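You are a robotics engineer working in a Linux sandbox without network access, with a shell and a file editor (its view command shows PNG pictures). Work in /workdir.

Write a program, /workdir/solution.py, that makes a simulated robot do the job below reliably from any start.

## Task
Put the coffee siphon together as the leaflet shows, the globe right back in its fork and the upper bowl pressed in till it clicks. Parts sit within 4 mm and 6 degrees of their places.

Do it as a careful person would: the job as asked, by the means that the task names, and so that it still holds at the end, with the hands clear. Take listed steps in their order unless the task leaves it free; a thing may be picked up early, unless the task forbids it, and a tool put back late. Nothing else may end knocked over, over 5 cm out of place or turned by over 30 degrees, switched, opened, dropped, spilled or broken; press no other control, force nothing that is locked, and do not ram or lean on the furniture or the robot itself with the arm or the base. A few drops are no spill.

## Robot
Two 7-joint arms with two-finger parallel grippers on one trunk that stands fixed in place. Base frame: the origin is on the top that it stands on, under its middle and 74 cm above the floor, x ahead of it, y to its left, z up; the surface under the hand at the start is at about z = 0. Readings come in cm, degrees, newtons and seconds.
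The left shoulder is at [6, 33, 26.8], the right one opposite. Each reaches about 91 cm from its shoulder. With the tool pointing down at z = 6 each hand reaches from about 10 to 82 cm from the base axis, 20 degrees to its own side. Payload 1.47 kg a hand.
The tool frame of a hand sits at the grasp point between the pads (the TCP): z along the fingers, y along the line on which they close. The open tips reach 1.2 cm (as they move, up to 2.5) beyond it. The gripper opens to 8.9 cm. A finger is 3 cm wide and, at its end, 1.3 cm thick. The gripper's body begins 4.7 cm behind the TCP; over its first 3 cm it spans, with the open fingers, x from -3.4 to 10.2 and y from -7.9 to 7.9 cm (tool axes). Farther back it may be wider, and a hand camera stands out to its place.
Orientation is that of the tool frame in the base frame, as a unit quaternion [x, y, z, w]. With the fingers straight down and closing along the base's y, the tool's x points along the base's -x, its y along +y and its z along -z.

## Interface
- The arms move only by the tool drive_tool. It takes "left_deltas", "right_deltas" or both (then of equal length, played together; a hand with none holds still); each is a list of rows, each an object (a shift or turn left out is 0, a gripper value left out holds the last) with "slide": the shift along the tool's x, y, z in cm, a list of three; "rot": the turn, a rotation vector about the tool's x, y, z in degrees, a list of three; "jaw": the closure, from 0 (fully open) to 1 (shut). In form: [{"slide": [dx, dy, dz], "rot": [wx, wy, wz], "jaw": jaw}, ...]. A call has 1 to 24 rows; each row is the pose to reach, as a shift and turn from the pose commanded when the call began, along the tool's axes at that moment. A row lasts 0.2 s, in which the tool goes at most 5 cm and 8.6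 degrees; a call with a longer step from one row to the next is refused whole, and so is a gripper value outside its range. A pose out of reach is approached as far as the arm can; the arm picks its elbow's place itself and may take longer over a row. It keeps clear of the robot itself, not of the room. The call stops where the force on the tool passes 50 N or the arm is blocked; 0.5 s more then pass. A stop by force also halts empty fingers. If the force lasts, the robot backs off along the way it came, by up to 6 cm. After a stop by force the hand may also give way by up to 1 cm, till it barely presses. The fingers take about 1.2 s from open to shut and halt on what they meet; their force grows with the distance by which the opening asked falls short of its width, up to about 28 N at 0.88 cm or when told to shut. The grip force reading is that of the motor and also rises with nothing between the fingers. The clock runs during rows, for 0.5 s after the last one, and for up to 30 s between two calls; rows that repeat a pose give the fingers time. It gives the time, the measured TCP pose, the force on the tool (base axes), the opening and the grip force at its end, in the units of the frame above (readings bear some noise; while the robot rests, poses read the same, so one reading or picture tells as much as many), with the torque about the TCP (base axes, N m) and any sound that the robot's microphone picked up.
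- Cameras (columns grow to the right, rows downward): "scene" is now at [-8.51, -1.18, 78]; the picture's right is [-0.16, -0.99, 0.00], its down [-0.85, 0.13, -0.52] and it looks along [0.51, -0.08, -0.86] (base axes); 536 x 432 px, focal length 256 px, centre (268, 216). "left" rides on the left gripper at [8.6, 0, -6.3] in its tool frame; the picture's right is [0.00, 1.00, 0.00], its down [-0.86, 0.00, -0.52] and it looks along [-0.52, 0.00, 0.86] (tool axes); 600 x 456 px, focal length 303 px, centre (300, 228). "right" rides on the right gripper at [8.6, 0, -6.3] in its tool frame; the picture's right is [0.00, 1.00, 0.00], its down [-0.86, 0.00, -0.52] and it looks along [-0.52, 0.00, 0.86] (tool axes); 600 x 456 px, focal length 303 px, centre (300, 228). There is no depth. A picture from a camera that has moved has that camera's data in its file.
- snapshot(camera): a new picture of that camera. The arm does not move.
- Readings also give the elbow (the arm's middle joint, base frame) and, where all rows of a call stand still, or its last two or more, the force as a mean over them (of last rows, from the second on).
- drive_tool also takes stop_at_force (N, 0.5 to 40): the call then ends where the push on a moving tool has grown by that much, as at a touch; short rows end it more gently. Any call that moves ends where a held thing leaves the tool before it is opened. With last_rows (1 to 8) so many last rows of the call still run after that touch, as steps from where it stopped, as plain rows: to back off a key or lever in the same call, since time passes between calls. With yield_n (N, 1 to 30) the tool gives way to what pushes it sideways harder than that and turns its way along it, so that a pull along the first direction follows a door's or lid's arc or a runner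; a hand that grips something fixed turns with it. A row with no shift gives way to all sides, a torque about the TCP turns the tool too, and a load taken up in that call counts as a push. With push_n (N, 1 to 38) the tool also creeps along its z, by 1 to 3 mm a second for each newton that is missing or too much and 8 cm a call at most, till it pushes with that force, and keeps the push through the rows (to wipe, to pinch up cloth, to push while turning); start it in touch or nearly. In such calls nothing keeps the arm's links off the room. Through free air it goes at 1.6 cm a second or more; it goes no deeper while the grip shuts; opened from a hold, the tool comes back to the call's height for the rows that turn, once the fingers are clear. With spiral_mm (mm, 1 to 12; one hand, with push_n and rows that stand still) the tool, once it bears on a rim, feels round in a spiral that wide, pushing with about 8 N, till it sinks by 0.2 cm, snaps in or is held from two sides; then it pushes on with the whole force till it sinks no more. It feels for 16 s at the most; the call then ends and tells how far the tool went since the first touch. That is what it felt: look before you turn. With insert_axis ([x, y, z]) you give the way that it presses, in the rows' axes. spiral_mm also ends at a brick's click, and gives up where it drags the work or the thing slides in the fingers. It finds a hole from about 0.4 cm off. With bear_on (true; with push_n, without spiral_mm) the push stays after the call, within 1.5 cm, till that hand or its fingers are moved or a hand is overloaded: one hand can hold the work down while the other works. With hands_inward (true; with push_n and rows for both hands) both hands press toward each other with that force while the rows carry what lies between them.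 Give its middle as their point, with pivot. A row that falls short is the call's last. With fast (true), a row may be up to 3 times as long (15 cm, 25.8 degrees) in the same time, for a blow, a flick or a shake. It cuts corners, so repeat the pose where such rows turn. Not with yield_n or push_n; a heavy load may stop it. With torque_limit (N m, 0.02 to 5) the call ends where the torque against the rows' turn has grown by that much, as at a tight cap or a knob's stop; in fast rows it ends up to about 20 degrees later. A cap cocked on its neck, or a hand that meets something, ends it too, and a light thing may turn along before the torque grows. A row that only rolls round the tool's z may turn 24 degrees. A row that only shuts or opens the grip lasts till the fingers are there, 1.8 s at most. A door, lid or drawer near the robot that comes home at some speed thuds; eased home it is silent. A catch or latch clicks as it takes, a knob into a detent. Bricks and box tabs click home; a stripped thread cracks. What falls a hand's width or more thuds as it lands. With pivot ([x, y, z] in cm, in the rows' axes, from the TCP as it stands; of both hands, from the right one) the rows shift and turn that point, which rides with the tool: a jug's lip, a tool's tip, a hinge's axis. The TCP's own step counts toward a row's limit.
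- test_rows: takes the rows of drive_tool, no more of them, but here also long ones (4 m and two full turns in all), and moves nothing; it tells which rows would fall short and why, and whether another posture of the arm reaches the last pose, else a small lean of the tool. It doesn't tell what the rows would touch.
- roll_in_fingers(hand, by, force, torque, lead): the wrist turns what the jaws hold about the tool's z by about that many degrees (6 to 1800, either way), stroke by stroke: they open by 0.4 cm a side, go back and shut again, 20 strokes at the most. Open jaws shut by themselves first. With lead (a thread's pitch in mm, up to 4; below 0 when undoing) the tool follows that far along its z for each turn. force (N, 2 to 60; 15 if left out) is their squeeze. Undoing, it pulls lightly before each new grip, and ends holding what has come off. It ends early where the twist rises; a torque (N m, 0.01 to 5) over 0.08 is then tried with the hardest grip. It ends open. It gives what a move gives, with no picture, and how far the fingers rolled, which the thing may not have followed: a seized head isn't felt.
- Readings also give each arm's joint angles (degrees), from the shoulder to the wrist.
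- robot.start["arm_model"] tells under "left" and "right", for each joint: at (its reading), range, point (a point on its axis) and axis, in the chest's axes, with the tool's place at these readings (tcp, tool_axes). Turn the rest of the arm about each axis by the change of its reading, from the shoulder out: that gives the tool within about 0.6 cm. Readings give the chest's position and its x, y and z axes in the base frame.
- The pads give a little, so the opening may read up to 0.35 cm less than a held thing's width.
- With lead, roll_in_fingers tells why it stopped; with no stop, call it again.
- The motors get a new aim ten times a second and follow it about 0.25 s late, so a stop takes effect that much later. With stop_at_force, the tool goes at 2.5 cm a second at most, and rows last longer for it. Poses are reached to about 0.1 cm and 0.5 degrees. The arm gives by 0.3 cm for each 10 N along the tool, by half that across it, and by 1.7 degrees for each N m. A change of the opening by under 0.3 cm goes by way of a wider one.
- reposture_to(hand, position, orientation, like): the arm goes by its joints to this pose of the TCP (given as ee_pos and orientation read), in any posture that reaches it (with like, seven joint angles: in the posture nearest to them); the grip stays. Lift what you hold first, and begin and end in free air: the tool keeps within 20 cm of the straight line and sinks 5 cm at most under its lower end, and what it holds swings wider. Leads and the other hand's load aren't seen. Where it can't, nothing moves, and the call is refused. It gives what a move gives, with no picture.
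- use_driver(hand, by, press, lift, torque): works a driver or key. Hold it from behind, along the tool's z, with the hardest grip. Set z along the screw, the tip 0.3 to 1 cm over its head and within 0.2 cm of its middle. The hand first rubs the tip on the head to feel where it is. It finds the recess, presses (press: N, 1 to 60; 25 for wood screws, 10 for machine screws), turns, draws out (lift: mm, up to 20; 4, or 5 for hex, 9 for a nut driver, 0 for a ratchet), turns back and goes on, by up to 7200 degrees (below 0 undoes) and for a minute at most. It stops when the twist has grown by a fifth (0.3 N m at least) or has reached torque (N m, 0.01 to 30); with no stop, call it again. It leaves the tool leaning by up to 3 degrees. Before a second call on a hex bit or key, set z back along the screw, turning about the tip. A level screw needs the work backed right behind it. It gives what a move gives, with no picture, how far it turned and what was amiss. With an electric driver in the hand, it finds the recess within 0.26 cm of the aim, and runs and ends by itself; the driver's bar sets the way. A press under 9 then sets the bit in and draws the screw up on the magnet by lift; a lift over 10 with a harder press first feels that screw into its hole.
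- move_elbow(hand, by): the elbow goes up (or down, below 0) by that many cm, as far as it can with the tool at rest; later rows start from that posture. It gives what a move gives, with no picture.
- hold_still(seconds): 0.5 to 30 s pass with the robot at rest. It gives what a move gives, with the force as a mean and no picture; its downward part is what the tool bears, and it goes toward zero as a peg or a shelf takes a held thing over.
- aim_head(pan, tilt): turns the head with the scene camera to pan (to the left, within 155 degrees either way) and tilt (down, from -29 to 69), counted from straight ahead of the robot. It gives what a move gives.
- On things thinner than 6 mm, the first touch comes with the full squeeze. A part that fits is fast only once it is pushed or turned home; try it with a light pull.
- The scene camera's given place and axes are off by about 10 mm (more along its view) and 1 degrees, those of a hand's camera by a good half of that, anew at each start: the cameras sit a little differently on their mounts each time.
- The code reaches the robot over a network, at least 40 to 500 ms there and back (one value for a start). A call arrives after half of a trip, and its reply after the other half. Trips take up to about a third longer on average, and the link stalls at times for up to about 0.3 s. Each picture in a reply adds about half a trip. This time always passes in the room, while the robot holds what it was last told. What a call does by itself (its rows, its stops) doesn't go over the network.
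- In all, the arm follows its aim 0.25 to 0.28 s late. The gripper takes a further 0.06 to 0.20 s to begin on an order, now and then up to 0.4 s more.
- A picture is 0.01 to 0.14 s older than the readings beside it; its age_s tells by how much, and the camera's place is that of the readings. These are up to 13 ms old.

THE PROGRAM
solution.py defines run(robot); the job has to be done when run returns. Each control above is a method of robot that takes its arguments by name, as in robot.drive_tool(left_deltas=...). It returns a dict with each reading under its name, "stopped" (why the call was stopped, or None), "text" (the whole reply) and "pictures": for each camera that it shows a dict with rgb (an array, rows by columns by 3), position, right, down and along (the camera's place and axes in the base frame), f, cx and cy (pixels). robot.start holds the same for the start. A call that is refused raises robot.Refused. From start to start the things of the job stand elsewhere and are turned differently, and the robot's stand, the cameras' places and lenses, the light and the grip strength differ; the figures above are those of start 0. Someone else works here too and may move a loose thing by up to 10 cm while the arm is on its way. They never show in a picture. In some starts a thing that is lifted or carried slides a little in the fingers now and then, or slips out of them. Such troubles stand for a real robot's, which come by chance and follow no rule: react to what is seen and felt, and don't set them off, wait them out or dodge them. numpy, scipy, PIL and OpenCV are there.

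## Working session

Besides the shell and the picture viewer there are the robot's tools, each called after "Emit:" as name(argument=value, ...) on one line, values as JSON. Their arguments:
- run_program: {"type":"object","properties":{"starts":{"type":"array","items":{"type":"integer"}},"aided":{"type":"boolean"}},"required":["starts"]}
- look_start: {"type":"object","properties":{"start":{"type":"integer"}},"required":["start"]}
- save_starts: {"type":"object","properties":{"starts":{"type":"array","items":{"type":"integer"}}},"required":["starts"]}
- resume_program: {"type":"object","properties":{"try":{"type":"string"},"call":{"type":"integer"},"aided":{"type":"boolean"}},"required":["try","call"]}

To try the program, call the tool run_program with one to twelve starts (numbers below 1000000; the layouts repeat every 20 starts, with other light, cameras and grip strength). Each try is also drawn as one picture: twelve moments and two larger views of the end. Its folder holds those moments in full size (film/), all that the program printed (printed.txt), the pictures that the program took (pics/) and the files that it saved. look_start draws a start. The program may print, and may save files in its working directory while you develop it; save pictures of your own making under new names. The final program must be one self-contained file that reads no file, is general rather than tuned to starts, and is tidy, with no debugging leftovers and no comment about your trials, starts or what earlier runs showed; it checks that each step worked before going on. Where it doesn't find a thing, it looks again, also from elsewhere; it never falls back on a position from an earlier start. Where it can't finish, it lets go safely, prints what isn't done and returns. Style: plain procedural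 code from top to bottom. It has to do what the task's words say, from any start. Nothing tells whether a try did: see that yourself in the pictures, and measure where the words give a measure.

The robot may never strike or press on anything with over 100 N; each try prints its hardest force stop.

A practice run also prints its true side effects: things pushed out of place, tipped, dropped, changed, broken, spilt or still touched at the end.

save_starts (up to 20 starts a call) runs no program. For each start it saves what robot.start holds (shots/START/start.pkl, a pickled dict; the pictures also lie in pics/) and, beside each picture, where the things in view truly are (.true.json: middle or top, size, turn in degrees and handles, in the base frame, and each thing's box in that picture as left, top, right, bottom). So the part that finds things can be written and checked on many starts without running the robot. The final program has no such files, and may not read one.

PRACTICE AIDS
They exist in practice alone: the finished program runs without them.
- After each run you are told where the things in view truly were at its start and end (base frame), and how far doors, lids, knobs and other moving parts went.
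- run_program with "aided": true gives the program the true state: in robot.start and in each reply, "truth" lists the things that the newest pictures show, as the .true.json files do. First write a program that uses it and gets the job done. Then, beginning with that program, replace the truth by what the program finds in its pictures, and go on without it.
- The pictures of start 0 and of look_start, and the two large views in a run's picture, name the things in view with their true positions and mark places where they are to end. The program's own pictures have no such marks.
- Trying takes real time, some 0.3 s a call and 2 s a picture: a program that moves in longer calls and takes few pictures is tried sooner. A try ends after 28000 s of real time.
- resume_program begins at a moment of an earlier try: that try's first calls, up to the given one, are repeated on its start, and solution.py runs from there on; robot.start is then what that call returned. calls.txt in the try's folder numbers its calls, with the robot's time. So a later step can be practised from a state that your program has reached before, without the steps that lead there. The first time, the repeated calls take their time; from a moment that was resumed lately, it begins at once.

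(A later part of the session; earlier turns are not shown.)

```bash
cd /workdir; cat src/a_geom.py src/b_shapes.py src/c_robot.py
```

```text
"""Assemble a coffee siphon: burner, globe, upper bowl, filter rod, lid.

Lengths are in cm, angles in degrees, forces in N. Poses are 4 x 4 matrices in the base frame.
"""
import re
from itertools import product

import cv2
import numpy as np
from scipy.ndimage import map_coordinates
from scipy.spatial import ConvexHull
from scipy.spatial.transform import Rotation

HANDS = ("left", "right")
UP = np.array([0.0, 0.0, 1.0])

# What is known at the moment: the robot's readings, the things' poses, the cameras' errors.
state = {}


class Trouble(Exception):
    """A step did not go as planned."""


# ---------------------------------------------------------------- poses

def unit(v):
    v = np.asarray(v, float)
    return v / np.maximum(np.linalg.norm(v, axis=-1, keepdims=True), 1e-9)


def shift(x=0.0, y=0.0, z=0.0):
    T = np.eye(4)
    T[:3, 3] = x, y, z
    return T


def turn(x=0.0, y=0.0, z=0.0):
    T = np.eye(4)
    T[:3, :3] = Rotation.from_rotvec([x, y, z], degrees=True).as_matrix()
    return T


def inverse(T):
    return np.linalg.inv(T)


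def apply(T, points):
    return points @ np.swapaxes(T[..., :3, :3], -1, -2) + T[..., None, :3, 3]


def from_twist(d):
    return shift(*d[:3]) @ turn(*d[3:])


def to_twist(T):
    return np.r_[T[:3, 3], Rotation.from_matrix(T[:3, :3]).as_rotvec(degrees=True)]


def angle_between(a, b):
    return np.degrees(np.arccos(np.clip(np.sum(unit(a) * unit(b), -1), -1, 1)))


def polyline(poses, step, angle):
    """The poses with as many put in between as keep the steps within the given sizes."""
    out = [poses[0]]
    for a, b in zip(poses, poses[1:]):
        d = to_twist(inverse(a) @ b)
        n = max(1, int(np.ceil(max(np.linalg.norm(d[:3]) / step, np.linalg.norm(d[3:]) / angle) - 1e-6)))
        out += [a @ from_twist(d * k / n) for k in range(1, n + 1)]
    return np.array(out)


# ---------------------------------------------------------------- shapes

DARK, WARM, PALE, GLASS, WHITE, STEEL = range(6)


def distance_field(outline):
    """Signed distance to a flat outline: a grid, the place of its first cell and the cells' size."""
    low, high = outline.min(0) - 8, outline.max(0) + 8
    cell = (high - low).max() / 700
    size = ((high - low) / cell).astype(int)
    inside = np.zeros((size[1], size[0]), np.uint8)
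    cv2.fillPoly(inside, [np.round((outline - low) / cell * 16).astype(np.int32)], 1, shift=4)
    out, into = (cv2.distanceTransform(m, cv2.DIST_L2, cv2.DIST_MASK_PRECISE) for m in (1 - inside, inside))
    return (out - np.maximum(into - 1, 0)) * cell, low, cell


def sides(outline):
    """Start, span and outward normal of each side of a counter-clockwise outline."""
    span = np.roll(outline, -1, 0) - outline
    return outline, span, unit(span[:, ::-1] * [1, -1])


def spread(length, gap=0.35):
    n = max(1, int(round(length / gap)))
    return (np.arange(n) + 0.5) / n


def lathe(profile, colour, at=np.eye(4)):
    """A turned part from its (radius, height) profile.

    Each row of its edges is a point, the edge's direction and the normals of the two faces.
    """
    start, span, normal = sides(np.array(profile, float))

    def revolve(v, a):
        return np.stack([v[0] * np.cos(a), v[0] * np.sin(a), v[1] + 0 * a], 1)

    edges = []
    facets, half = np.arange(48) * np.pi / 24, np.pi / 48
    for i, (p, d, n) in enumerate(zip(start, span, normal)):
        if p[0] > 0 and normal[i - 1] @ d < 0:
            a = spread(max(2 * np.pi * p[0], 8)) * 2 * np.pi
            edges.append(np.stack([revolve(p, a), revolve((1, 0), a + np.pi / 2),
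                                   revolve(normal[i - 1], a), revolve(n, a)], 1))
        if max(p[0], p[0] + d[0]) > 0 and abs(d[1]) > 0.12:
            for t in spread(np.linalg.norm(d)):
                edges.append(np.stack([revolve(p + t * d, facets), revolve(unit(d), facets),
                                       revolve(n, facets - half), revolve(n, facets + half)], 1))
    whole = np.r_[start, start[::-1] * [-1, 1]] if start[0, 0] == 0 else start
    return {"field": distance_field(whole), "heights": None, "edges": np.concatenate(edges),
            "at": at, "colour": colour}


def prism(outline, low, high, colour, at=np.eye(4)):
    """A flat part from its outline and the heights of its two faces."""
    start, span, normal = sides(np.array(outline, float))
    edges = []
    for i, (p, d, n) in enumerate(zip(start, span, normal)):
        for z, face in ((low, -UP), (high, UP)):
            edges += [[[*(p + t * d), z], [*unit(d), 0], [*n, 0], face] for t in spread(np.linalg.norm(d))]
        if normal[i - 1] @ d < 0:
            edges += [[[*p, low + t * (high - low)], UP, [*normal[i - 1], 0], [*n, 0]]
                      for t in spread(high - low)]
    return {"field": distance_field(start), "heights": (low, high), "edges": np.array(edges, float),
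            "at": at, "colour": colour}


def block(x0, x1, y0, y1, z0, z1, colour, at=np.eye(4)):
    return prism([(x0, y0), (x1, y0), (x1, y1), (x0, y1)], z0, z1, colour, at)


def arc(x, y, radius, first, last, n=7):
    return [(x + radius * np.cos(a), y + radius * np.sin(a)) for a in np.radians(np.linspace(first, last, n))]


def mirrored(half):
    return half + [(x, -y) for x, y in half[::-1] if abs(y) > 1e-6]


def shape(*parts):
    edges = []
    for part in parts:
        e = part["edges"] @ part["at"][:3, :3].T
        e[:, 0] += part["at"][:3, 3]
        edges.append(e)
        part["from"] = inverse(part["at"])
    counts = [len(e) for e in edges]
    edges = np.concatenate(edges)
    return {"parts": parts, "edges": edges, "box": (edges[:, 0].min(0), edges[:, 0].max(0)),
            "colour": np.repeat([p["colour"] for p in parts], counts)}


def shape_distance(name, points, opaque_only=False):
    """Signed distance from points, given in a thing's own frame, to its surface."""
    best = np.full(len(points), 99.0)
    for part in SHAPES[name]["parts"]:
        if opaque_only and part["colour"] == GLASS:
            continue
        x, y, z = apply(part["from"], points).T
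        (grid, low, cell), heights = part["field"], part["heights"]
        u, v = (x, y) if heights else (np.hypot(x, y), z)
        u, v = (u - low[0]) / cell + 0.5, (v - low[1]) / cell + 0.5
        col, row = np.clip(u, 0, grid.shape[1] - 1), np.clip(v, 0, grid.shape[0] - 1)
        d = grid[row.astype(int), col.astype(int)] + np.maximum(abs(u - col), abs(v - row)) * cell
        if heights:
            h = np.maximum(heights[0] - z, z - heights[1])
            d = np.where((d > 0) & (h > 0), np.hypot(d, h), np.maximum(d, h))
        best = np.minimum(best, d)
    return best


def distance(things, points, reach=6.0, opaque_only=False):
    """Distance from each point to the nearest of the things; beyond reach it may be too small."""
    best = np.full(len(points), 99.0)
    for name, T in things.items():
        local = apply(inverse(T), points)
        low, high = SHAPES[name]["box"]
        d = np.linalg.norm(np.maximum(np.maximum(low - local, local - high), 0), axis=1)
        near = d < np.minimum(reach, np.maximum(best, 1e-3))
        if near.any():
            d[near] = shape_distance(name, local[near], opaque_only)
        best = np.minimum(best, d)
    return best


# The stand's frame lies under its ring, with x out of the fork; a part's lies at its lower end.
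BASE_TOP, RING_TOP, FORK_TOP, COLLAR_LOW, GLOBE_TOP = 1.4, 1.95, 16.55, 9.65, 11.2
COLLAR_RADIUS, BOWL_SEAT, BOWL_RIM, REST_TOP, LID_SEAT = 2.46, 9.5, 19.5, 10.4, 0.7
ROD_SEAT, ROD_TOP, ROD_SUNK = 4.5, 12.3, 1.4
ROD_IN_REST = shift(4.5, 0, REST_TOP - ROD_SEAT)
PARTS = ("burner", "globe", "bowl", "rod", "lid")
FIXTURES = ("stand", "rest", "leaflet")
BOARD = shift(9.63, 0, 0.58) @ turn(y=-30)

SHAPES = {
    "stand": shape(
        prism(mirrored(arc(4.15, 3.22, 3.05, 0, 95) + arc(-8.15, 2.14, 3.05, 95, 180)), 0, BASE_TOP, DARK),
        lathe([(2.7, BASE_TOP), (3.1, BASE_TOP), (3.1, 1.85), (3, RING_TOP), (2.8, RING_TOP), (2.7, 1.85)], STEEL),
        lathe([(0, BASE_TOP), (0.56, BASE_TOP), (0.56, 4.5), (0.85, 4.5), (1.3, 6), (1.3, 13), (0.88, 15), (0.56, 15),
               (0.56, 16.8), (0.85, 16.95), (0.85, 17.4), (0.65, 17.7), (0, 17.7)], STEEL, shift(-8.2)),
        prism(mirrored(arc(0, 0, 1.97, 180, 90) + [(2.65, 1.97), (3.4, 2.3), (3.4, 3), (-1.8, 3), (-4.2, 1.1),
                                                   (-9.45, 1.1)]), FORK_TOP - 0.6, FORK_TOP, STEEL)),
    "burner": shape(
        lathe([(0, 0), (2.3, 0), (2.48, 0.18), (2.48, 2.4), (2.32, 2.62), (1.15, 3.23), (1.15, 3.6), (0.62, 3.6),
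               (0.62, 4), (0.4, 4), (0.4, 4.4), (0.22, 4.6), (0, 4.6)], WARM)),
    "globe": shape(
        lathe([(1.65, COLLAR_LOW), (COLLAR_RADIUS, COLLAR_LOW), (COLLAR_RADIUS, GLOBE_TOP), (1.65, GLOBE_TOP)], DARK),
        lathe([(0, 0)] + arc(0, 3.8, 3.88, -77, 63, 14) + [(1.76, COLLAR_LOW), (0, COLLAR_LOW)], GLASS)),
    "bowl": shape(
        lathe([(0, 7.75), (1.3, 7.75), (1.55, 8.35), (1.58, BOWL_SEAT), (2.08, BOWL_SEAT), (2.08, 10.2), (0, 10.2)],
              DARK),
        lathe([(0, 0), (0.58, 0), (0.58, 7.75), (0, 7.75)], GLASS),
        lathe([(0, 10.2), (1.2, 10.2), (2.58, 11.25), (2.92, 12.6), (2.92, BOWL_RIM), (0, BOWL_RIM)], GLASS)),
    "rod": shape(
        lathe([(0, 0), (0.3, 0), (0.3, ROD_SEAT), (0.85, 4.7), (1.03, 5.3), (0.72, 6.3), (0.43, 6.8), (0.45, 10),
               (0.67, 10.6), (0.65, 12.1), (0.5, ROD_TOP), (0, ROD_TOP)], WHITE)),
    "lid": shape(
        lathe([(0, 0), (2.3, 0), (2.58, LID_SEAT), (3.05, LID_SEAT), (3.07, 0.95), (2.9, 1.08), (0.72, 1.3),
               (0.88, 1.85), (0.88, 2.95), (0.75, 3.1), (0, 3.1)], DARK)),
    "rest": shape(
        block(-7.6, 7.6, -4, 4, 0, 0.6, WARM), block(-7, 7, -3.2, 3.2, 8.65, REST_TOP, WARM),
        block(-7, -6, -3.2, 3.2, 0.6, 8.65, WARM), block(6, 7, -3.2, 3.2, 0.6, 8.65, WARM)),
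    "leaflet": shape(
        block(-0.2, 0, -21, 21, 0, 30, PALE, BOARD), block(-9.65, 9.65, -21, 21, 0, 0.5, PALE),
        *[prism([(-8.5, 0.5), (9, 0.5), (-2.5, 20)], y - 0.15, y + 0.15, PALE, turn(x=90)) for y in (-14, 14)]),
    "unseen": shape(
        prism(mirrored([(100, 90), (-30, 90), (-30, 34)] + arc(6, 33, 16, 175, -175, 16) + [(-30, 32)]), 0, 27, PALE)),
}


# ---------------------------------------------------------------- the robot's body

OPEN = 8.9
ELBOW_RANGE = (20, 165)

# The robot keeps its elbows up: it does not take a posture in which one hangs lower than this.
MOST_SAG = 6

# How far an arm that travels keeps from the things if it can, and at the least.
WIDE_BERTH, LEAST_BERTH = 5.0, 2.5


def tip_depth(width):
    """How far the fingertips reach beyond the TCP at this opening."""
    return np.sqrt(5.5 ** 2 - (width / 2 - 0.9) ** 2) - 3.0


def box_balls(x0, x1, y0, y1, z0, z1, gap=1.3):
    """Balls (x, y, z, radius) that fill a box, with bare points along its edges."""
    low, high = np.minimum([x0, y0, z0], [x1, y1, z1]), np.maximum([x0, y0, z0], [x1, y1, z1])
    r = (high - low).min() / 2
    core = np.meshgrid(*[np.linspace(a + r, b - r, int(np.ceil((b - a - 2 * r) / (1.3 * r) - 1e-6)) + 1)
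                         for a, b in zip(low, high)])
    grid = np.stack(np.meshgrid(*[np.linspace(a, b, int(np.ceil((b - a) / gap)) + 1)
                                  for a, b in zip(low, high)]), -1).reshape(-1, 3)
    rim = grid[(np.isclose(grid, low) | np.isclose(grid, high)).sum(1) >= 2]
    return np.r_[np.stack([*core, 0 * core[0] + r], -1).reshape(-1, 4), np.c_[rim, np.zeros(len(rim))]]


def finger_balls(width):
    y, z = width / 2, tip_depth(width)
    one = np.r_[box_balls(-1.55, 1.55, y, y + 1.3, z - 4.3, z, 1.1),
                [[0, y + 1.1, z - 5, 1.2], [0, y + 1.9, z - 6.1, 1.3]]]
    return np.r_[one, one * [1, -1, 1, 1]]


PALM = np.r_[
    box_balls(-2.7, 2.7, -4.9, 4.9, -10.1, -4.7, 2.5),
    [[0, y, z, 3.5] for y in (-1.8, 0, 1.8) for z in (-10, -12.3)],
    [[0, 0, z, 3.9] for z in (-15, -17.5, -20)],
    [[0, s * y, z, 0.9] for s in (-1, 1) for y, z in ((6.2, -4.6), (6.9, -5.5), (7.5, -6.6), (6.2, -7.3))],
    box_balls(-5.9, -3.4, -1.7, 1.7, -11.8, -8, 2),
    box_balls(7.2, 10.4, -1.5, 1.5, -9, -5.8, 1.7),
    [[x, 0, z, 0.8] for x, z in ((4, -11.6), (5.2, -10.8), (6.4, -10))],
]


def hand_balls(width):
    return np.r_[finger_balls(width), PALM]


def thing_balls(name):
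    """Bare points on the surface of a thing that is carried."""
    points = SHAPES[name]["edges"][:, 0]
    _, keep = np.unique(np.round(points / 1.2), axis=0, return_index=True)
    return np.c_[points[keep], np.zeros(len(keep))]


def moved(T, balls):
    points = apply(T, balls[:, :3])
    return np.concatenate([points, np.broadcast_to(balls[:, 3:], points.shape[:-1] + (1,))], -1)


def arm_model(given, chest):
    """An arm's model in the base frame, with each joint's turn as three matrices: 1, sine and 1 - cosine."""
    points, axes = np.array(given["point"]) + chest, unit(given["axis"])
    K = np.zeros((7, 4, 4))
    K[:, :3, :3] = np.cross(np.eye(3), axes[:, None])
    K[:, :3, 3] = np.cross(points, axes)
    tool = shift(*(given["tcp"] + chest))
    tool[:3, :3] = Rotation.from_matrix(np.array(given["tool_axes"]).T).as_matrix()
    limits = np.array(given["range"], float) + [4, -4]
    limits[3] = ELBOW_RANGE
    return {"at": np.array(given["at"]), "K": K, "tool": tool, "limits": limits.T,
            "lines": np.stack([np.c_[points, np.ones(7)], np.c_[axes, np.zeros(7)]], 2)}


def chain(hand, q):
    """Tool poses, joint points and joint axes for a stack of postures."""
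    model = state["arms"][hand]
    a = np.radians(np.atleast_2d(q) - model["at"])[..., None, None]
    frames = np.eye(4) + np.sin(a) * model["K"] + (1 - np.cos(a)) * (model["K"] @ model["K"])
    for i in range(1, 7):
        frames[:, i] = frames[:, i - 1] @ frames[:, i]
    lines = frames @ model["lines"]
    return frames[:, 6] @ model["tool"], lines[..., :3, 0], lines[..., :3, 1]


def arm_balls(T, points, axes):
    """Balls round the upper arm (the first 7), the elbow and forearm (10) and the wrist (the last 6)."""
    shoulder, top, elbow, wrist, flange = (points[:, i] for i in (1, 2, 3, 4, 6))
    upper, fore = top - shoulder, axes[:, 4] * np.sign(np.sum(axes[:, 4] * (elbow - wrist), 1))[:, None]
    bow = axes[:, 5] * np.sign(shoulder[:, 1:2])
    knee, head = (wrist + 22 * fore + elbow) / 2, flange - 9.7 * T[:, :3, 2]
    balls = [(shoulder + f * upper + s * 6 * axes[:, 1], 5.8) for f in (0.1, 0.3) for s in (-1, 1)]
    balls += [(shoulder + f * upper, 6.5) for f in (0.5, 0.7, 0.9)]
    balls += [(p + s * 5 * axes[:, 3], 5.3) for p in (elbow, knee) for s in (-1, 1)]
    balls += [(wrist + d * fore + s * bow, r) for d, s, r in (
        (24, 0, 6), (19, 1, 5), (14.5, 3.3, 5), (10, 4.8, 4.8), (5, 5, 4.8), (7, 0, 4.5), (0, 4.6, 5.4), (0, -2.8, 5.3))]
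    balls += [(p, 4.2) for p in (head, head - 2 * T[:, :3, 2], head + 3 * T[:, :3, 2], (head + wrist) / 2)]
    centres, radii = zip(*balls)
    return np.dstack([np.stack(centres, 1), np.tile(radii, (len(T), 1))])


def column_balls(hand):
    x, y, z = state["arms"][hand]["lines"][0, :3, 0]
    return np.array([[x, y, h, 6.3] for h in np.linspace(0, z, 7)])


MAST = np.array([[0, 0, 2, 5.8], [0, 0, 6, 5.5], [2.5, 0, 10, 3.2]]
                + [[-0.11 * z, 0, z, 3.0] for z in range(10, 72, 3)] + [[-8, 0, 78, 10]], float)
ROUGH_HAND = np.array([[0, -4, -1, 3.5], [0, 4, -1, 3.5], [0, -3.5, -6.5, 5], [0, 3.5, -6.5, 5],
                       [0, 0, -12, 6.3], [0, 0, -18, 4.5], [8.5, 0, -7.5, 3]])


def body_balls(hand):
    """One arm with its hand and column, as it stands now and in the postures that are booked for it."""
    frames = chain(hand, [joints(hand), *state["booked"].get(hand, [])])
    return np.concatenate([*arm_balls(*frames), *moved(frames[0], ROUGH_HAND), column_balls(hand)])


def carried_balls(hand, width=None):
    """A hand, at this opening or as it is, with the part that it may hold, in the tool's frame."""
    balls = hand_balls(opening(hand) if width is None else width)
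    if state["held"] and state["held"][0] == hand:
        _, name, hold = state["held"]
        return np.r_[balls, moved(inverse(hold), thing_balls(name))]
    return balls


def other(hand):
    return HANDS[hand == "left"]


def free_hands():
    return [hand for hand in HANDS if not (state["held"] and state["held"][0] == hand)]


def joints(hand):
    return np.array(state["reading"][hand + "_joint angles"], float)


def tool_pose(hand):
    T = shift(*state["reading"][hand + "_ee_pos"])
    T[:3, :3] = Rotation.from_quat(state["reading"][hand + "_orientation"]).as_matrix()
    return T


def opening(hand):
    return state["reading"][hand + "_gripper_width"]


def solve_arm(hand, poses, seeds, rounds=40):
    """Postures for a stack of tool poses, each from its seed, and which of them reach their pose."""
    q, (low, high) = np.array(seeds, float), state["arms"][hand]["limits"]
    poses = np.broadcast_to(poses, (len(q), 4, 4))
    busy = np.arange(len(q))
    for _ in range(rounds):
        T, points, axes = chain(hand, q[busy])
        twist = Rotation.from_matrix(poses[busy, :3, :3] @ T[:, :3, :3].transpose(0, 2, 1)).as_rotvec()
        error = np.c_[poses[busy, :3, 3] - T[:, :3, 3], 20 * twist]
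        J = np.concatenate([np.cross(axes, T[:, None, :3, 3] - points), 20 * axes], 2)
        step = np.degrees(J @ np.linalg.solve(J.transpose(0, 2, 1) @ J + 2 * np.eye(6), error[..., None]))[..., 0]
        step /= np.maximum(1, abs(step).max(1, keepdims=True) / 25)
        q[busy] = np.clip(q[busy] + step, low, high)
        busy = busy[np.linalg.norm(error, axis=1) > 0.05]
        if not len(busy):
            break
    return q, ~np.isin(np.arange(len(q)), busy)


def seed_postures(hand, poses, rng):
    """Random postures with the elbow up and the arm turned toward each pose."""
    n, (shoulder, axis) = len(poses), state["arms"][hand]["lines"][0, :3].T
    way = poses[:, :3, 3] - 20 * poses[:, :3, 2] - shoulder
    q = rng.uniform([-45, -40, -50, 50, -170, -40, -170], [45, 40, 50, 140, 170, 140, 170], (n, 7))
    q[:, 0] += np.degrees(np.arctan2(way[:, 1], way[:, 0])) * axis[2]
    return np.clip(q, *state["arms"][hand]["limits"])


# ---------------------------------------------------------------- clearances

def world_gap(balls, things, reach=3.0):
    """Least gap of each set of balls to the things and the table."""
    flat = balls.reshape(-1, 4)
    gap = np.minimum(distance(things, flat[:, :3], reach + flat[:, 3]), flat[:, 2]) - flat[:, 3]
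    return gap.reshape(balls.shape[:-1]).min(-1)


def balls_gap(a, b):
    """Least gap between two sets of balls, or between those of two stacks of sets."""
    p, q = a[..., :3], b[..., :3]
    squared = np.sum(p * p, -1)[..., None] + np.sum(q * q, -1)[..., None, :] - 2 * p @ np.swapaxes(q, -1, -2)
    return (np.sqrt(abs(squared)) - a[..., :, None, 3] - b[..., None, :, 3]).min((-1, -2))


def arm_gap(hand, q, things):
    """Least gap of each posture's links to the things, and of its links and hand to the robot."""
    frames = chain(hand, q)
    arm, rough = arm_balls(*frames), moved(frames[0], ROUGH_HAND)
    end = np.concatenate([arm[:, -6:], rough], 1)
    return np.min([world_gap(arm, things), balls_gap(arm, MAST),
                   balls_gap(rough, MAST) + 1,
                   balls_gap(np.concatenate([arm, rough], 1), body_balls(other(hand))) - 1,
                   balls_gap(end, column_balls(hand)), balls_gap(end, arm[:, :7]) + 1,
                   balls_gap(rough, arm[:, 7:13]) + 2], 0)


def sag(points):
    """How far the elbow of each posture is below the highest place to which it could swing."""
    elbow, line = points[:, 3] - points[:, 1], unit(points[:, 4] - points[:, 1])
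    out = elbow - line * np.sum(elbow * line, 1, keepdims=True)
    return np.linalg.norm(out, axis=1) * np.linalg.norm(line[:, :2], axis=1) - out[:, 2]


def follow(hand, q, path):
    """The postures along a stack of tool paths, from the first ones on, and which paths are kept to."""
    postures, good = [q], np.ones(len(q), bool)
    for k in range(1, path.shape[1]):
        q, reached = solve_arm(hand, path[:, k], q, 8)
        good &= reached & (abs(q - postures[-1]).max(1) < 22)
        postures.append(q)
    return np.stack(postures, 1), good


def rank_postures(hand, paths, things, near, tries=10):
    """Ways for the arm along tool paths of equal length: (cost, path's index, postures), the best first."""
    rng = np.random.default_rng(state["plans"])
    state["plans"] += 1
    index = np.repeat(np.arange(len(paths)), tries)
    seeds = seed_postures(hand, paths[index, 0], rng)
    seeds[::tries] = near
    q, good = solve_arm(hand, paths[index, 0], seeds)
    if good.any():
        good[good] = arm_gap(hand, q[good], things) > 1
    if not good.any():
        return []
    q, kept = follow(hand, q[good], paths[index[good]])
    q, index = q[kept], index[good][kept]
    if not len(q):
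        return []
    gap = arm_gap(hand, q.reshape(-1, 7), things).reshape(len(q), -1).min(1)
    low, high = state["arms"][hand]["limits"]
    slack = np.minimum(q - low, high - q).min((1, 2))
    bend = abs(q[:, :, 5]).min(1)
    hang = sag(chain(hand, q[:, 0])[1])
    cost = (np.maximum(4 - gap, 0) + np.maximum(20 - slack, 0) / 7 + np.maximum(20 - bend, 0) / 10
            + np.maximum(hang - 1.5, 0) / 2 + abs(q[:, 0] - near).sum(1) / 200)
    return [(cost[i], index[i], q[i]) for i in np.argsort(cost) if gap[i] > 1 and slack[i] > 1 and hang[i] < MOST_SAG]


def joint_route(hand, start, goal, things, load, attempts, margin):
    """A route in joint space on which the arm, with these balls at its tool, keeps a margin from the things; or None.

    Where the straight one is blocked, a tree is grown from each end in so many attempts.
    """
    def room(q):
        tools, points, axes = chain(hand, q)
        balls = moved(tools, load)
        return np.min([world_gap(np.hstack([balls, arm_balls(tools, points, axes)]), things, margin + 0.5) - margin,
                       arm_gap(hand, q, {}) - 2, MOST_SAG - sag(points),
                       balls_gap(balls[:, ::12], np.r_[MAST, column_balls(hand), body_balls(other(hand))]) - 1], 0)

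    ends = np.array([start, goal])
    excused = np.maximum(-room(ends), 0) + 0.1

    def advance(a, b):
        """The last posture on the straight way from a to b before anything comes too near."""
        q = np.linspace(a, b, int(abs(b - a).max() / 2) + 2)
        excuse = (excused * np.clip(1.3 - abs(q[:, None] - ends).max(2) / 15, 0, 1)).max(1)
        for first in range(1, len(q), 12):
            blocked = np.flatnonzero(room(q[first:first + 12]) + excuse[first:first + 12] < 0)
            if len(blocked):
                return q[max(first + blocked[0] - 3, 0)]
        return b

    if advance(start, goal) is goal:
        return [start, goal]
    if not attempts:
        return None
    rng, lifts = np.random.default_rng(state["plans"]), np.repeat([10, 22], 2)
    seeds = start + rng.uniform(0, 1, (attempts, 1)) * (goal - start) + rng.normal(0, 15, (attempts, 7))
    seeds[:4] = start, goal, start, goal
    poses = chain(hand, seeds)[0]
    poses[:4, 2, 3] += lifts
    poses[4:, :3, 3] += rng.uniform(0.2, 1, (attempts - 4, 1)) * (
        rng.uniform([20, -35, 25], [60, 35, 60], (attempts - 4, 3)) - poses[4:, :3, 3])
    trees = [[[start]], [[goal]]]
    for attempt, target in enumerate(solve_arm(hand, poses, seeds, 12)[0]):
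        grown, fixed = trees[attempt % 2], trees[1 - attempt % 2]
        branch = min(grown, key=lambda b: np.linalg.norm(b[-1] - target))
        node = advance(branch[-1], target)
        if abs(node - branch[-1]).max() < 3:
            continue
        grown.append(branch + [node])
        branch = min(fixed, key=lambda b: np.linalg.norm(b[-1] - node))
        reached = advance(branch[-1], node)
        if reached is node:
            left = (grown[-1] + branch[::-1])[::-1 if attempt % 2 else 1]
            route = [left.pop(0)]
            while left:
                k = next(k for k in range(len(left))[::-1] if k == 0 or advance(route[-1], left[k]) is left[k])
                route, left = route + [left[k]], left[k + 1:]
            return route
        fixed.append(branch + [reached])
    return None


def first_route(options, things):
    """Of (cost, hand, tool pose, posture, opening), the best first, one that can be reached: (index, route)."""
    near_best = [k for k, option in enumerate(options[:10]) if option[0] < options[0][0] + 1]
    for k, attempts, margin in ([(k, 0, WIDE_BERTH) for k in near_best] + [(k, 30, WIDE_BERTH) for k in near_best[:2]]
                                + [(k, 0, LEAST_BERTH) for k in near_best]
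                                + [(k, 60, LEAST_BERTH) for k in range(min(len(options), 8))]):
        _, hand, _, posture, width = options[k]
        route = joint_route(hand, joints(hand), posture, things, carried_balls(hand, width), attempts, margin)
        if route:
            return k, route
    return None, None
```

```bash
cd /workdir; cat src/d_fit.py src/d_search.py
```

```text
# ---------------------------------------------------------------- fitting shapes to the edges in pictures

FIRM = 1e-3
CAMERA_SLACK = {"scene": (1.5, 1.5, 2, 1.5, 1.5, 1.5), "left": (0.7, 0.7, 0.7, 0.8, 0.8, 0.8),
                "right": (0.7, 0.7, 0.7, 0.8, 0.8, 0.8)}


def as_picture(camera, shot):
    """What is kept of a shot: the image, the camera, and the robot's parts that hide things in it."""
    pose = shift(*shot["position"])
    pose[:3, :3] = Rotation.from_matrix(np.array([shot["right"], shot["down"], shot["along"]]).T).as_matrix()
    hiding = [MAST[:-1] if camera in HANDS else MAST[:-7] * [1, 1, 1, 0.7]]
    for hand in HANDS:
        balls = finger_balls(opening(hand)) if hand == camera else hand_balls(opening(hand))
        hiding += [moved(tool_pose(hand), balls[balls[:, 3] > 0] + [0, 0, 0, 0.35]), column_balls(hand),
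                   arm_balls(*chain(hand, joints(hand)))[0]]
    return {"camera": camera, "pose": pose, "f": shot["f"], "centre": np.array([shot["cx"], shot["cy"]]) - 0.5,
            "image": cv2.GaussianBlur(shot["rgb"].astype(np.float32), (0, 0), 0.6), "hiding": np.concatenate(hiding)}


def camera_pose(picture):
    return picture["pose"] @ from_twist(state["errors"][picture["camera"]])


def project(picture, points):
    """Pixels of points, and the points in the camera's frame."""
    local = apply(inverse(camera_pose(picture)), points)
    return picture["centre"] + picture["f"] * local[..., :2] / np.maximum(local[..., 2:], 0.5), local


def in_picture(picture, points, border=6):
    pixels, local = project(picture, points)
    size = np.array(picture["image"].shape[1::-1])
    return (pixels > border).all(-1) & (pixels < size - 1 - border).all(-1) & (local[..., 2] > 2)


def in_sight(eye, points, things, balls, start=0.3):
    """Which points neither the opaque parts of the things nor the balls hide from the eye (or eyes)."""
    way, length = unit(eye - points), np.linalg.norm(eye - points, axis=1)
    along = way @ balls[:, :3].T - np.sum(way * points, 1)[:, None]
    squared = np.sum(balls[:, :3] ** 2, 1) - 2 * points @ balls[:, :3].T + np.sum(points ** 2, 1)[:, None]
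    seen = ~((squared - along ** 2 < balls[:, 3] ** 2) & (along > 0) & (along < length[:, None] - 1)).any(1)
    gone, busy = np.full(len(points), float(start)), np.flatnonzero(seen)
    for _ in range(22):
        if not len(busy):
            break
        d = distance(things, points[busy] + way[busy] * gone[busy, None], 1.5, opaque_only=True)
        seen[busy[d < -0.02]] = False
        gone[busy] += np.maximum(d, 0.25)
        busy = busy[(d >= -0.02) & (gone[busy] < np.minimum(length[busy] - 2, 40))]
    return seen


def outline(name, T, eye):
    """Indices of the edge samples that a thing turns toward an eye."""
    edges = SHAPES[name]["edges"]
    facing = np.einsum("nkj,nj->nk", edges[:, 2:], apply(inverse(T), eye[None]) - edges[:, 0]) > 0
    sharp = np.sum(edges[:, 2] * edges[:, 3], 1) < 0.5
    return np.flatnonzero((facing[:, 0] != facing[:, 1]) | (facing.all(1) & sharp))


def contours(pictures, name, things):
    """For each picture, the indices of a thing's edge samples that show in it."""
    points, eyes, found = apply(things[name], SHAPES[name]["edges"][:, 0]), [], []
    for picture in pictures:
        eye = camera_pose(picture)[:3, 3]
        index = outline(name, things[name], eye)
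        index = index[in_picture(picture, points[index])]
        found.append(index[in_sight(eye, points[index], {}, picture["hiding"])])
        eyes.append(np.tile(eye, (len(found[-1]), 1)))
    seen = in_sight(np.concatenate(eyes), points[np.concatenate(found)], things, np.zeros((0, 4)))
    return [index[part] for index, part in zip(found, np.split(seen, np.cumsum([len(i) for i in found])))]


def find_edges(picture, name, T, index, reach):
    """For each edge sample: how far across the edge the picture shows it, how clearly, and the way across.

    Offsets are in pixels, or in coarser steps where the thing is close.
    """
    edges = SHAPES[name]["edges"][index]
    points, turned = apply(T, edges[:, 0]), edges[:, 1:] @ T[:3, :3].T
    pixels, local = project(picture, points)
    along = project(picture, points + 0.35 * turned[:, 0])[0] - pixels
    zoom = np.maximum(picture["f"] / local[:, 2:] / 13, 1)
    spacing, along = np.linalg.norm(along, axis=1), unit(along) * zoom
    across = along[:, ::-1] * [1, -1]
    outward = project(picture, points + 0.1 * (turned[:, 1] + turned[:, 2]))[0] - pixels
    across *= np.where(np.sum(across * outward, 1) < 0, -1, 1)[:, None]
    steps = np.arange(-reach - 2, reach + 2.01, 0.5)
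    profile = 0
    for offset in (-1.5, 0, 1.5):
        at = (pixels + offset * along)[:, None] + steps[:, None] * across[:, None]
        profile = profile + cv2.remap(picture["image"], at.astype(np.float32), None, cv2.INTER_LINEAR,
                                      borderMode=cv2.BORDER_REPLICATE) / 3
    level = profile.mean((1, 2))[:, None] + 20
    slope = profile[:, 4:-2] - profile[:, 2:-4]
    facing = np.einsum("nkj,nj->nk", turned[:, 1:], camera_pose(picture)[:3, 3] - points) > 0
    colour = SHAPES[name]["colour"][index, None]
    unlikely = (colour == DARK) & (facing[:, :1] != facing[:, 1:]) & (slope.sum(2) < 0)
    strength = np.linalg.norm(slope, axis=2) * np.where(unlikely, 0.4, 1)
    line = np.linalg.norm(profile[:, 3:-3] - (profile[:, :-6] + profile[:, 6:]) / 2, axis=2)
    strength = np.where(colour == GLASS, line, strength) / level
    middle = strength[:, 1:-1]
    peaks = (middle >= strength[:, :-2]) & (middle >= strength[:, 2:])
    k = np.argmax(peaks * np.sqrt(middle) * np.exp(-0.7 * (steps[4:-4] / reach) ** 2), 1)
    rows = np.arange(len(k))
    a, b, c = (strength[rows, k + i] for i in range(3))
    offset = steps[4:-4][k] + np.clip(0.25 * (c - a) / np.maximum(2 * b - a - c, 1e-6), -0.5, 0.5)
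    clarity = peaks[rows, k] * b ** 2 / (b ** 2 + 0.07 ** 2)
    share = np.minimum(spacing / 4, 1) * np.where(colour[:, 0] == GLASS, 0.5, 1)
    pull = np.c_[across, -np.sum(across * local[:, :2], 1) / local[:, 2]] * picture["f"] / local[:, 2:] / zoom ** 2
    return offset, clarity, share, pull, points, local


def fit(pictures, things, loose, reaches=(6, 4, 3, 2, 2), cameras=()):
    """Move the loose things, and mend the named cameras' errors, till the edges match the pictures.

    loose: for each name a frame, and how far the thing may shift and turn along that frame's axes.
    In each picture an outline may also lie a little aside, or be a little too wide.
    Returns the poses and, for each loose thing, the share of its edges found and how many were looked for.
    """
    first, things, names = dict(things), dict(things), list(loose)
    slack = np.concatenate([loose[n][1] for n in names] + [CAMERA_SLACK[c] for c in cameras])
    x = np.concatenate([np.zeros(6 * len(names))] + [state["errors"][c] for c in cameras])
    for round_no, reach in enumerate(reaches):
        if round_no % 3 == 0:
            samples = {name: contours(pictures, name, things) for name in names}
        groups = []
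        for name in names:
            for picture, index in zip(pictures, samples[name]):
                if len(index) < 5:
                    continue
                offset, clarity, share, pull, points, local = find_edges(picture, name, things[name], index, reach)
                frame, k = loose[name][0], 6 * names.index(name)
                g = pull @ camera_pose(picture)[:3, :3].T @ frame[:3, :3]
                J = np.zeros((len(index), len(x) + 3))
                J[:, k:k + 6] = np.c_[g, np.radians(np.cross(apply(inverse(frame), points) - x[k:k + 3], g))]
                if picture["camera"] in cameras:
                    k = 6 * (len(names) + cameras.index(picture["camera"]))
                    J[:, k:k + 6] = -np.c_[pull, np.radians(np.cross(local, pull))]
                J[:, -3:] = np.c_[0.4 * unit(pull[:, :2]), np.full(len(index), 0.4)]
                groups.append({"name": name, "J": J, "offset": offset, "left": offset,
                               "weight": clarity * share, "share": share.sum()})
        step = np.zeros(len(x))
        for scale in np.geomspace(reach / 2, max(reach / 5, 0.5), 4):
            H, b = np.diag(slack ** -2.0), -x / slack ** 2
            for group in groups:
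                weighted = group["J"].T * (group["weight"] / (1 + (group["left"] / scale) ** 2) ** 2 / (2 * scale) ** 2)
                A = weighted @ np.c_[group["J"], group["offset"]]
                group["own"] = np.linalg.solve(A[-3:, -4:-1] + np.eye(3), A[-3:])
                A = A[:-3] - A[:-3, -4:-1] @ group["own"]
                H, b = H + A[:, :-4], b + A[:, -1]
            step = np.linalg.solve(H, b)
            for group in groups:
                own = group["own"][:, -1] - group["own"][:, :-4] @ step
                group["left"] = group["offset"] - group["J"] @ np.r_[step, own]
        x = x + step
        for k, name in enumerate(names):
            things[name] = loose[name][0] @ from_twist(x[6 * k:6 * k + 6]) @ inverse(loose[name][0]) @ first[name]
        for k, camera in enumerate(cameras, len(names)):
            state["errors"][camera] = x[6 * k:6 * k + 6]
    support = {}
    for name in names:
        own = [group for group in groups if group["name"] == name]
        sought = sum(group["share"] for group in own)
        support[name] = sum(g["weight"] @ np.exp(-g["left"] ** 2 / 1.3) for g in own) / max(sought, 1), sought
    return things, support


def centre_of(name, T):
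    return apply(T, np.mean(SHAPES[name]["box"], 0)[None])[0]


def on_table(name, T, scale=1.0):
    """The ways in which a thing that stands or lies somewhere can be off its pose."""
    frame = shift(*centre_of(name, T)) @ turn(z=np.degrees(np.arctan2(T[1, 2], T[0, 2])))
    if T[2, 2] < 0.995:
        return frame, np.array([1.5, 1.5, 0.3, FIRM, 4, 10]) * scale
    return frame, np.array([1.5, 1.5, FIRM, FIRM, FIRM, 8 if name in FIXTURES else FIRM]) * scale


def adrift(name, T, cm, degrees):
    """The ways in which a part can be off its pose where nothing is known to hold it."""
    return T @ shift(*np.mean(SHAPES[name]["box"], 0)), np.array([cm, cm, cm, degrees, degrees, FIRM])


# ---------------------------------------------------------------- searching pictures for things

CELL = 0.5
AREA = (-45, 95, -90, 90)

# The share of a thing's edges that pictures have to show for it to count as seen.
ENOUGH = {"stand": 0.5, "rest": 0.46, "leaflet": 0.36, "burner": 0.5, "globe": 0.42, "bowl": 0.37, "rod": 0.36,
          "lid": 0.52}

# The tilts at which each thing can rest on the table, the usual one first.
TILTS = {"stand": [0], "rest": [0], "burner": [0, 90, 138], "globe": [0, 102], "bowl": [79], "rod": [93],
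         "lid": [0, 135]}


def resting(name, tilt):
    """A thing's pose when it rests at this tilt on the table, with its middle over the origin."""
    T = turn(y=tilt)
    low = apply(T, SHAPES[name]["edges"][:, 0])[:, 2].min()
    return shift(-centre_of(name, T)[0] * (tilt != 0), 0, -low) @ T


def colour_maps(picture):
    """How dark, warm, pale, glassy and white each pixel is against the table, and whether it counts."""
    if "maps" not in picture:
        image = picture["image"] + 2
        counts = np.ones(image.shape[:2], np.float32)
        pixels, local = project(picture, picture["hiding"][:, :3])
        for pixel, depth, r in zip(pixels, local[:, 2], picture["hiding"][:, 3]):
            if depth > r and abs(pixel).max() < 3000:
                cv2.circle(counts, pixel.round().astype(int).tolist(), int(1.1 * picture["f"] * r / depth), 0, -1)
        table = np.stack(np.meshgrid(np.arange(-5, 60.0), np.arange(-35, 25.0), [0]), -1).reshape(-1, 3)
        u, v = project(picture, table[in_picture(picture, table)])[0].astype(int).T
        plain = image[v, u][counts[v, u] > 0]
        image = image / np.median(plain if len(plain) > 150 else image[counts >= counts.max()], 0)
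        level = image.mean(2)
        chroma = cv2.GaussianBlur((image[..., 0] - image[..., 2]) / (3 * level), (0, 0), 1)
        warm = np.clip((chroma - 0.07) / 0.06, 0, 1)
        dark = np.clip((0.9 - level) / 0.35, 0, 1) * (1 - warm)
        pale = np.clip((chroma - 0.012) / 0.015, 0, 1) * (1 - warm) * np.clip((level - 0.5) / 0.2, 0, 1)
        pale = cv2.morphologyEx(pale, cv2.MORPH_CLOSE, np.ones((9, 9)))
        line = np.clip(abs(level - cv2.medianBlur(level, 5)) / 0.04, 0, 1)
        white = np.clip(level / cv2.morphologyEx(level, cv2.MORPH_OPEN, np.ones((15, 15))) / 0.2 - 5.4, 0, 1) * (1 - warm)
        white *= level > 0.9
        picture["maps"] = [m.astype(np.float32) * counts for m in (dark, warm, pale, line, white)], counts
    return picture["maps"]


def seen_from_above(pictures, colour, z, area):
    """A colour's share at this height over the area, as a mean over the pictures."""
    x, y = np.meshgrid(np.arange(area[0], area[1], CELL), np.arange(area[2], area[3], CELL))
    total, weight = np.zeros(x.shape, np.float32), np.full(x.shape, 0.7, np.float32)
    for picture in pictures:
        (maps, counts), M = colour_maps(picture), inverse(camera_pose(picture))[:3]
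        K = np.array([[picture["f"], 0, picture["centre"][0]], [0, picture["f"], picture["centre"][1]], [0, 0, 1]])
        plane = M @ [[CELL, 0, area[0]], [0, CELL, area[2]], [0, 0, z], [0, 0, 1]]
        ahead = M[2, 0] * x + M[2, 1] * y + M[2, 2] * z + M[2, 3] > 3
        for target, source in ((total, maps[colour]), (weight, counts)):
            target += ahead * cv2.warpPerspective(source, K @ plane, x.shape[::-1],
                                                  flags=cv2.INTER_LINEAR | cv2.WARP_INVERSE_MAP)
    return total / weight


def pattern(name, T):
    """Points that tell a thing by their colour from above: (points, colours, weights)."""
    inset = {"stand": 0.8, "rest": 0.8, "globe": 0.45, "rod": 0.4}.get(name, 0.6)
    index = outline(name, T, np.array([0, 0, 1000.0]))
    edges, colours = SHAPES[name]["edges"][index], SHAPES[name]["colour"][index]
    points = apply(T, edges[:, 0])
    outward = unit((edges[:, 2] + edges[:, 3]) @ T[:3, :3].T * [1, 1, 0])
    keep = in_sight(points + 100 * UP, points + 0.1 * outward, {name: T}, np.zeros((0, 4))) & (colours != STEEL)
    keep &= in_sight(points - 100 * UP, points + 0.8 * outward, {name: T}, np.zeros((0, 4)))
    _, spaced = np.unique(np.round(points[keep] / (1.4 * inset)), axis=0, return_index=True)
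    marks = []
    for point, way, colour in zip(points[keep][spaced], outward[keep][spaced], colours[keep][spaced]):
        if colour == GLASS:
            marks += [(point, GLASS, 1), (point + 2 * inset * way, GLASS, -0.5), (point - inset * way, DARK, -0.3)]
        else:
            marks += [(point - inset * way, colour, 1), (point + (0.4 + inset) * way, colour, -0.9)]
    return [np.array(column) for column in zip(*marks)]


def guesses(pictures, name, count):
    """Likely poses of a thing, from the colours in the pictures."""
    rim, layers, found = 28, {}, []
    wide = np.array(AREA) + np.array([-1, 1, -1, 1]) * rim * CELL
    for pose in [resting(name, tilt) for tilt in TILTS[name]]:
        points, colours, weights = pattern(name, pose)
        keys = [(colour, round(z)) for colour, z in zip(colours, points[:, 2])]
        for key in set(keys) - set(layers):
            layers[key] = seen_from_above(pictures, *key, wide)
        rows, cols = np.array(layers[keys[0]].shape) - 2 * rim
        turns = range(0, 360, 10) if name in FIXTURES or pose[2, 2] < 0.99 else [0]
        scores = np.zeros((len(turns), rows, cols), np.float32)
        for score, angle in zip(scores, turns):
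            cells = np.round(apply(turn(z=angle), points)[:, :2] / CELL).astype(int) + rim
            for (i, j), key, weight in zip(cells, keys, weights / weights[weights > 0].sum()):
                cv2.scaleAdd(layers[key][j:j + rows, i:i + cols], weight, score, score)
        for _ in range(count):
            k, j, i = np.unravel_index(scores.argmax(), scores.shape)
            found.append((scores[k, j, i], shift(AREA[0] + i * CELL, AREA[2] + j * CELL) @ turn(z=turns[k]) @ pose))
            scores[np.arange(k - 2, k + 3) % len(turns), max(j - 5, 0):j + 6, max(i - 5, 0):i + 6] = -1
    return sorted(found, key=lambda guess: -guess[0])[:count]


def leaflet_guesses(pictures):
    """Likely poses of the leaflet's easel: those whose silhouette covers most of what is pale."""
    corners = np.array([(x, y, z) for x, z in ((-9.65, 0), (9.65, 0), (-5.4, 26.6)) for y in (-21, 21)], float)
    gains = [cv2.resize(1.6 * maps[PALE] - 0.6 * counts, None, fx=1 / 8, fy=1 / 8, interpolation=cv2.INTER_AREA)
             for maps, counts in map(colour_maps, pictures)]

    def cover(places):
        poses, total = np.array([shift(x, y) @ turn(z=a) for x, y, a in places]), np.zeros(len(places))
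        for picture, gain in zip(pictures, gains):
            pixels = np.clip(project(picture, apply(poses, corners))[0], -8000, 8000).round().astype(np.int32)
            for k, polygon in enumerate(pixels):
                total[k] += np.vdot(cv2.fillConvexPoly(0 * gain, cv2.convexHull(polygon), 1, shift=3), gain)
        return total, poses

    x0, x1, y0, y1 = AREA
    grid, found = np.mgrid[x0:x1:10, y0:y1:10, 0:360:30].reshape(3, -1).T, []
    best = grid[np.argsort(-cover(grid)[0])[:3]]
    for place in np.r_[best, best + [0, 0, 180]]:
        for size in np.geomspace(4, 0.7, 9):
            near = place + size * np.mgrid[-1:2, -1:2, -2:3:2].reshape(3, -1).T
            total, poses = cover(near)
            place = near[total.argmax()]
        found.append((total.max(), poses[total.argmax()]))
    return sorted(found, key=lambda guess: -guess[0])


def clashes(name, T):
    """Whether a thing at this pose would stick in another one or in the robot."""
    points = apply(T, thing_balls(name)[:, :3])
    balls = np.r_[MAST[:3], column_balls("left"), column_balls("right")]
    inside = distance(surroundings(name, "unseen"), points, 1.0, opaque_only=True) < -0.3
    return inside.mean() > 0.08 or balls_gap(np.c_[points, np.zeros(len(points))], balls) < -2.5


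def can_rest(name, T):
    """Whether a part at this pose would lie on the table as it does by itself, or lean on something."""
    points, tilt = apply(T, SHAPES[name]["edges"][::3, 0]), angle_between(T[:3, 2], UP)
    low, posts = points[:, 2].min(), np.r_[MAST[:3], column_balls("left"), column_balls("right")]
    gap = min(distance(surroundings(name, "unseen"), points, 1.0).min(), balls_gap(np.c_[points, 0 * points[:, 0]], posts))
    return low > -0.6 and (gap < 0.8 or (low < 0.6 and min(abs(tilt - t) for t in TILTS[name] + [180]) < 8))


def recognise(pictures, name, candidates, cameras=(), stricter=0.0):
    """Fit the candidate poses of a thing to the pictures and keep the best, if it is good enough."""
    errors, best, enough = dict(state["errors"]), None, ENOUGH[name] + stricter
    reaches = (16, 12, 8, 6, 4, 3, 2) if name == "leaflet" else (10, 7, 5, 3, 2, 2)
    for T in candidates:
        state["errors"] = dict(errors)
        things, support = fit(pictures, {**surroundings("unseen"), name: T}, {name: on_table(name, T, 2)},
                              reaches, cameras)
        if name in PARTS and support[name][0] < enough + 0.15:
            propped = fit(pictures, things, {name: adrift(name, things[name], 1.5, 12)}, reaches)
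            if propped[1][name][0] > support[name][0] + 0.1 and can_rest(name, propped[0][name]):
                things, support = propped
        share, sought = support[name]
        share *= sought / (sought + 10)
        if sought > 40 and share > (best[0] if best else enough) and (name in FIXTURES or can_rest(name, things[name])):
            best = share, things[name], state["errors"]
            if share > enough + 0.22 + stricter:
                break
    state["errors"] = best[2] if best else errors
    state["things"].pop(name, None)
    if best:
        state["things"][name] = best[1]
    return bool(best)


def find(pictures, name, hints, cameras=()):
    """Search the pictures for a thing, at the hinted poses or resting anywhere. Tells whether it is there."""
    if name == "rod" and "rest" in state["things"]:
        if recognise(pictures, name, [state["things"]["rest"] @ turn(z=a) @ ROD_IN_REST for a in (0, 180)]):
            return True
    found = leaflet_guesses(pictures) if name == "leaflet" else guesses(pictures, name, 12)
    likely = [T for score, T in found if score > 0.4 * found[0][0] and not clashes(name, T)]
    return recognise(pictures, name, hints + likely[:6], cameras)


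def any_way_round(pictures, name, middle):
    """The poses about a point, out of all ways round, whose edges the pictures match best."""
    ranked, things = [], surroundings("unseen")
    for tilt in range(0, 181, 30):
        count = max(1, round(10 * np.sin(np.radians(tilt))))
        for a in np.arange(count) * 360 / count:
            T = turn(z=a) @ resting(name, tilt)
            T = shift(*middle[:2], max(middle[2] - centre_of(name, T)[2] - 0.7, 0)) @ T
            fitted, support = fit(pictures, {**things, name: T}, {name: adrift(name, T, 2, 20)}, (16, 12, 8, 5, 3))
            ranked.append((support[name][0] - 0.2 * (not can_rest(name, fitted[name])), fitted[name]))
    return [T for _, T in sorted(ranked, key=lambda entry: -entry[0])[:4]]
```

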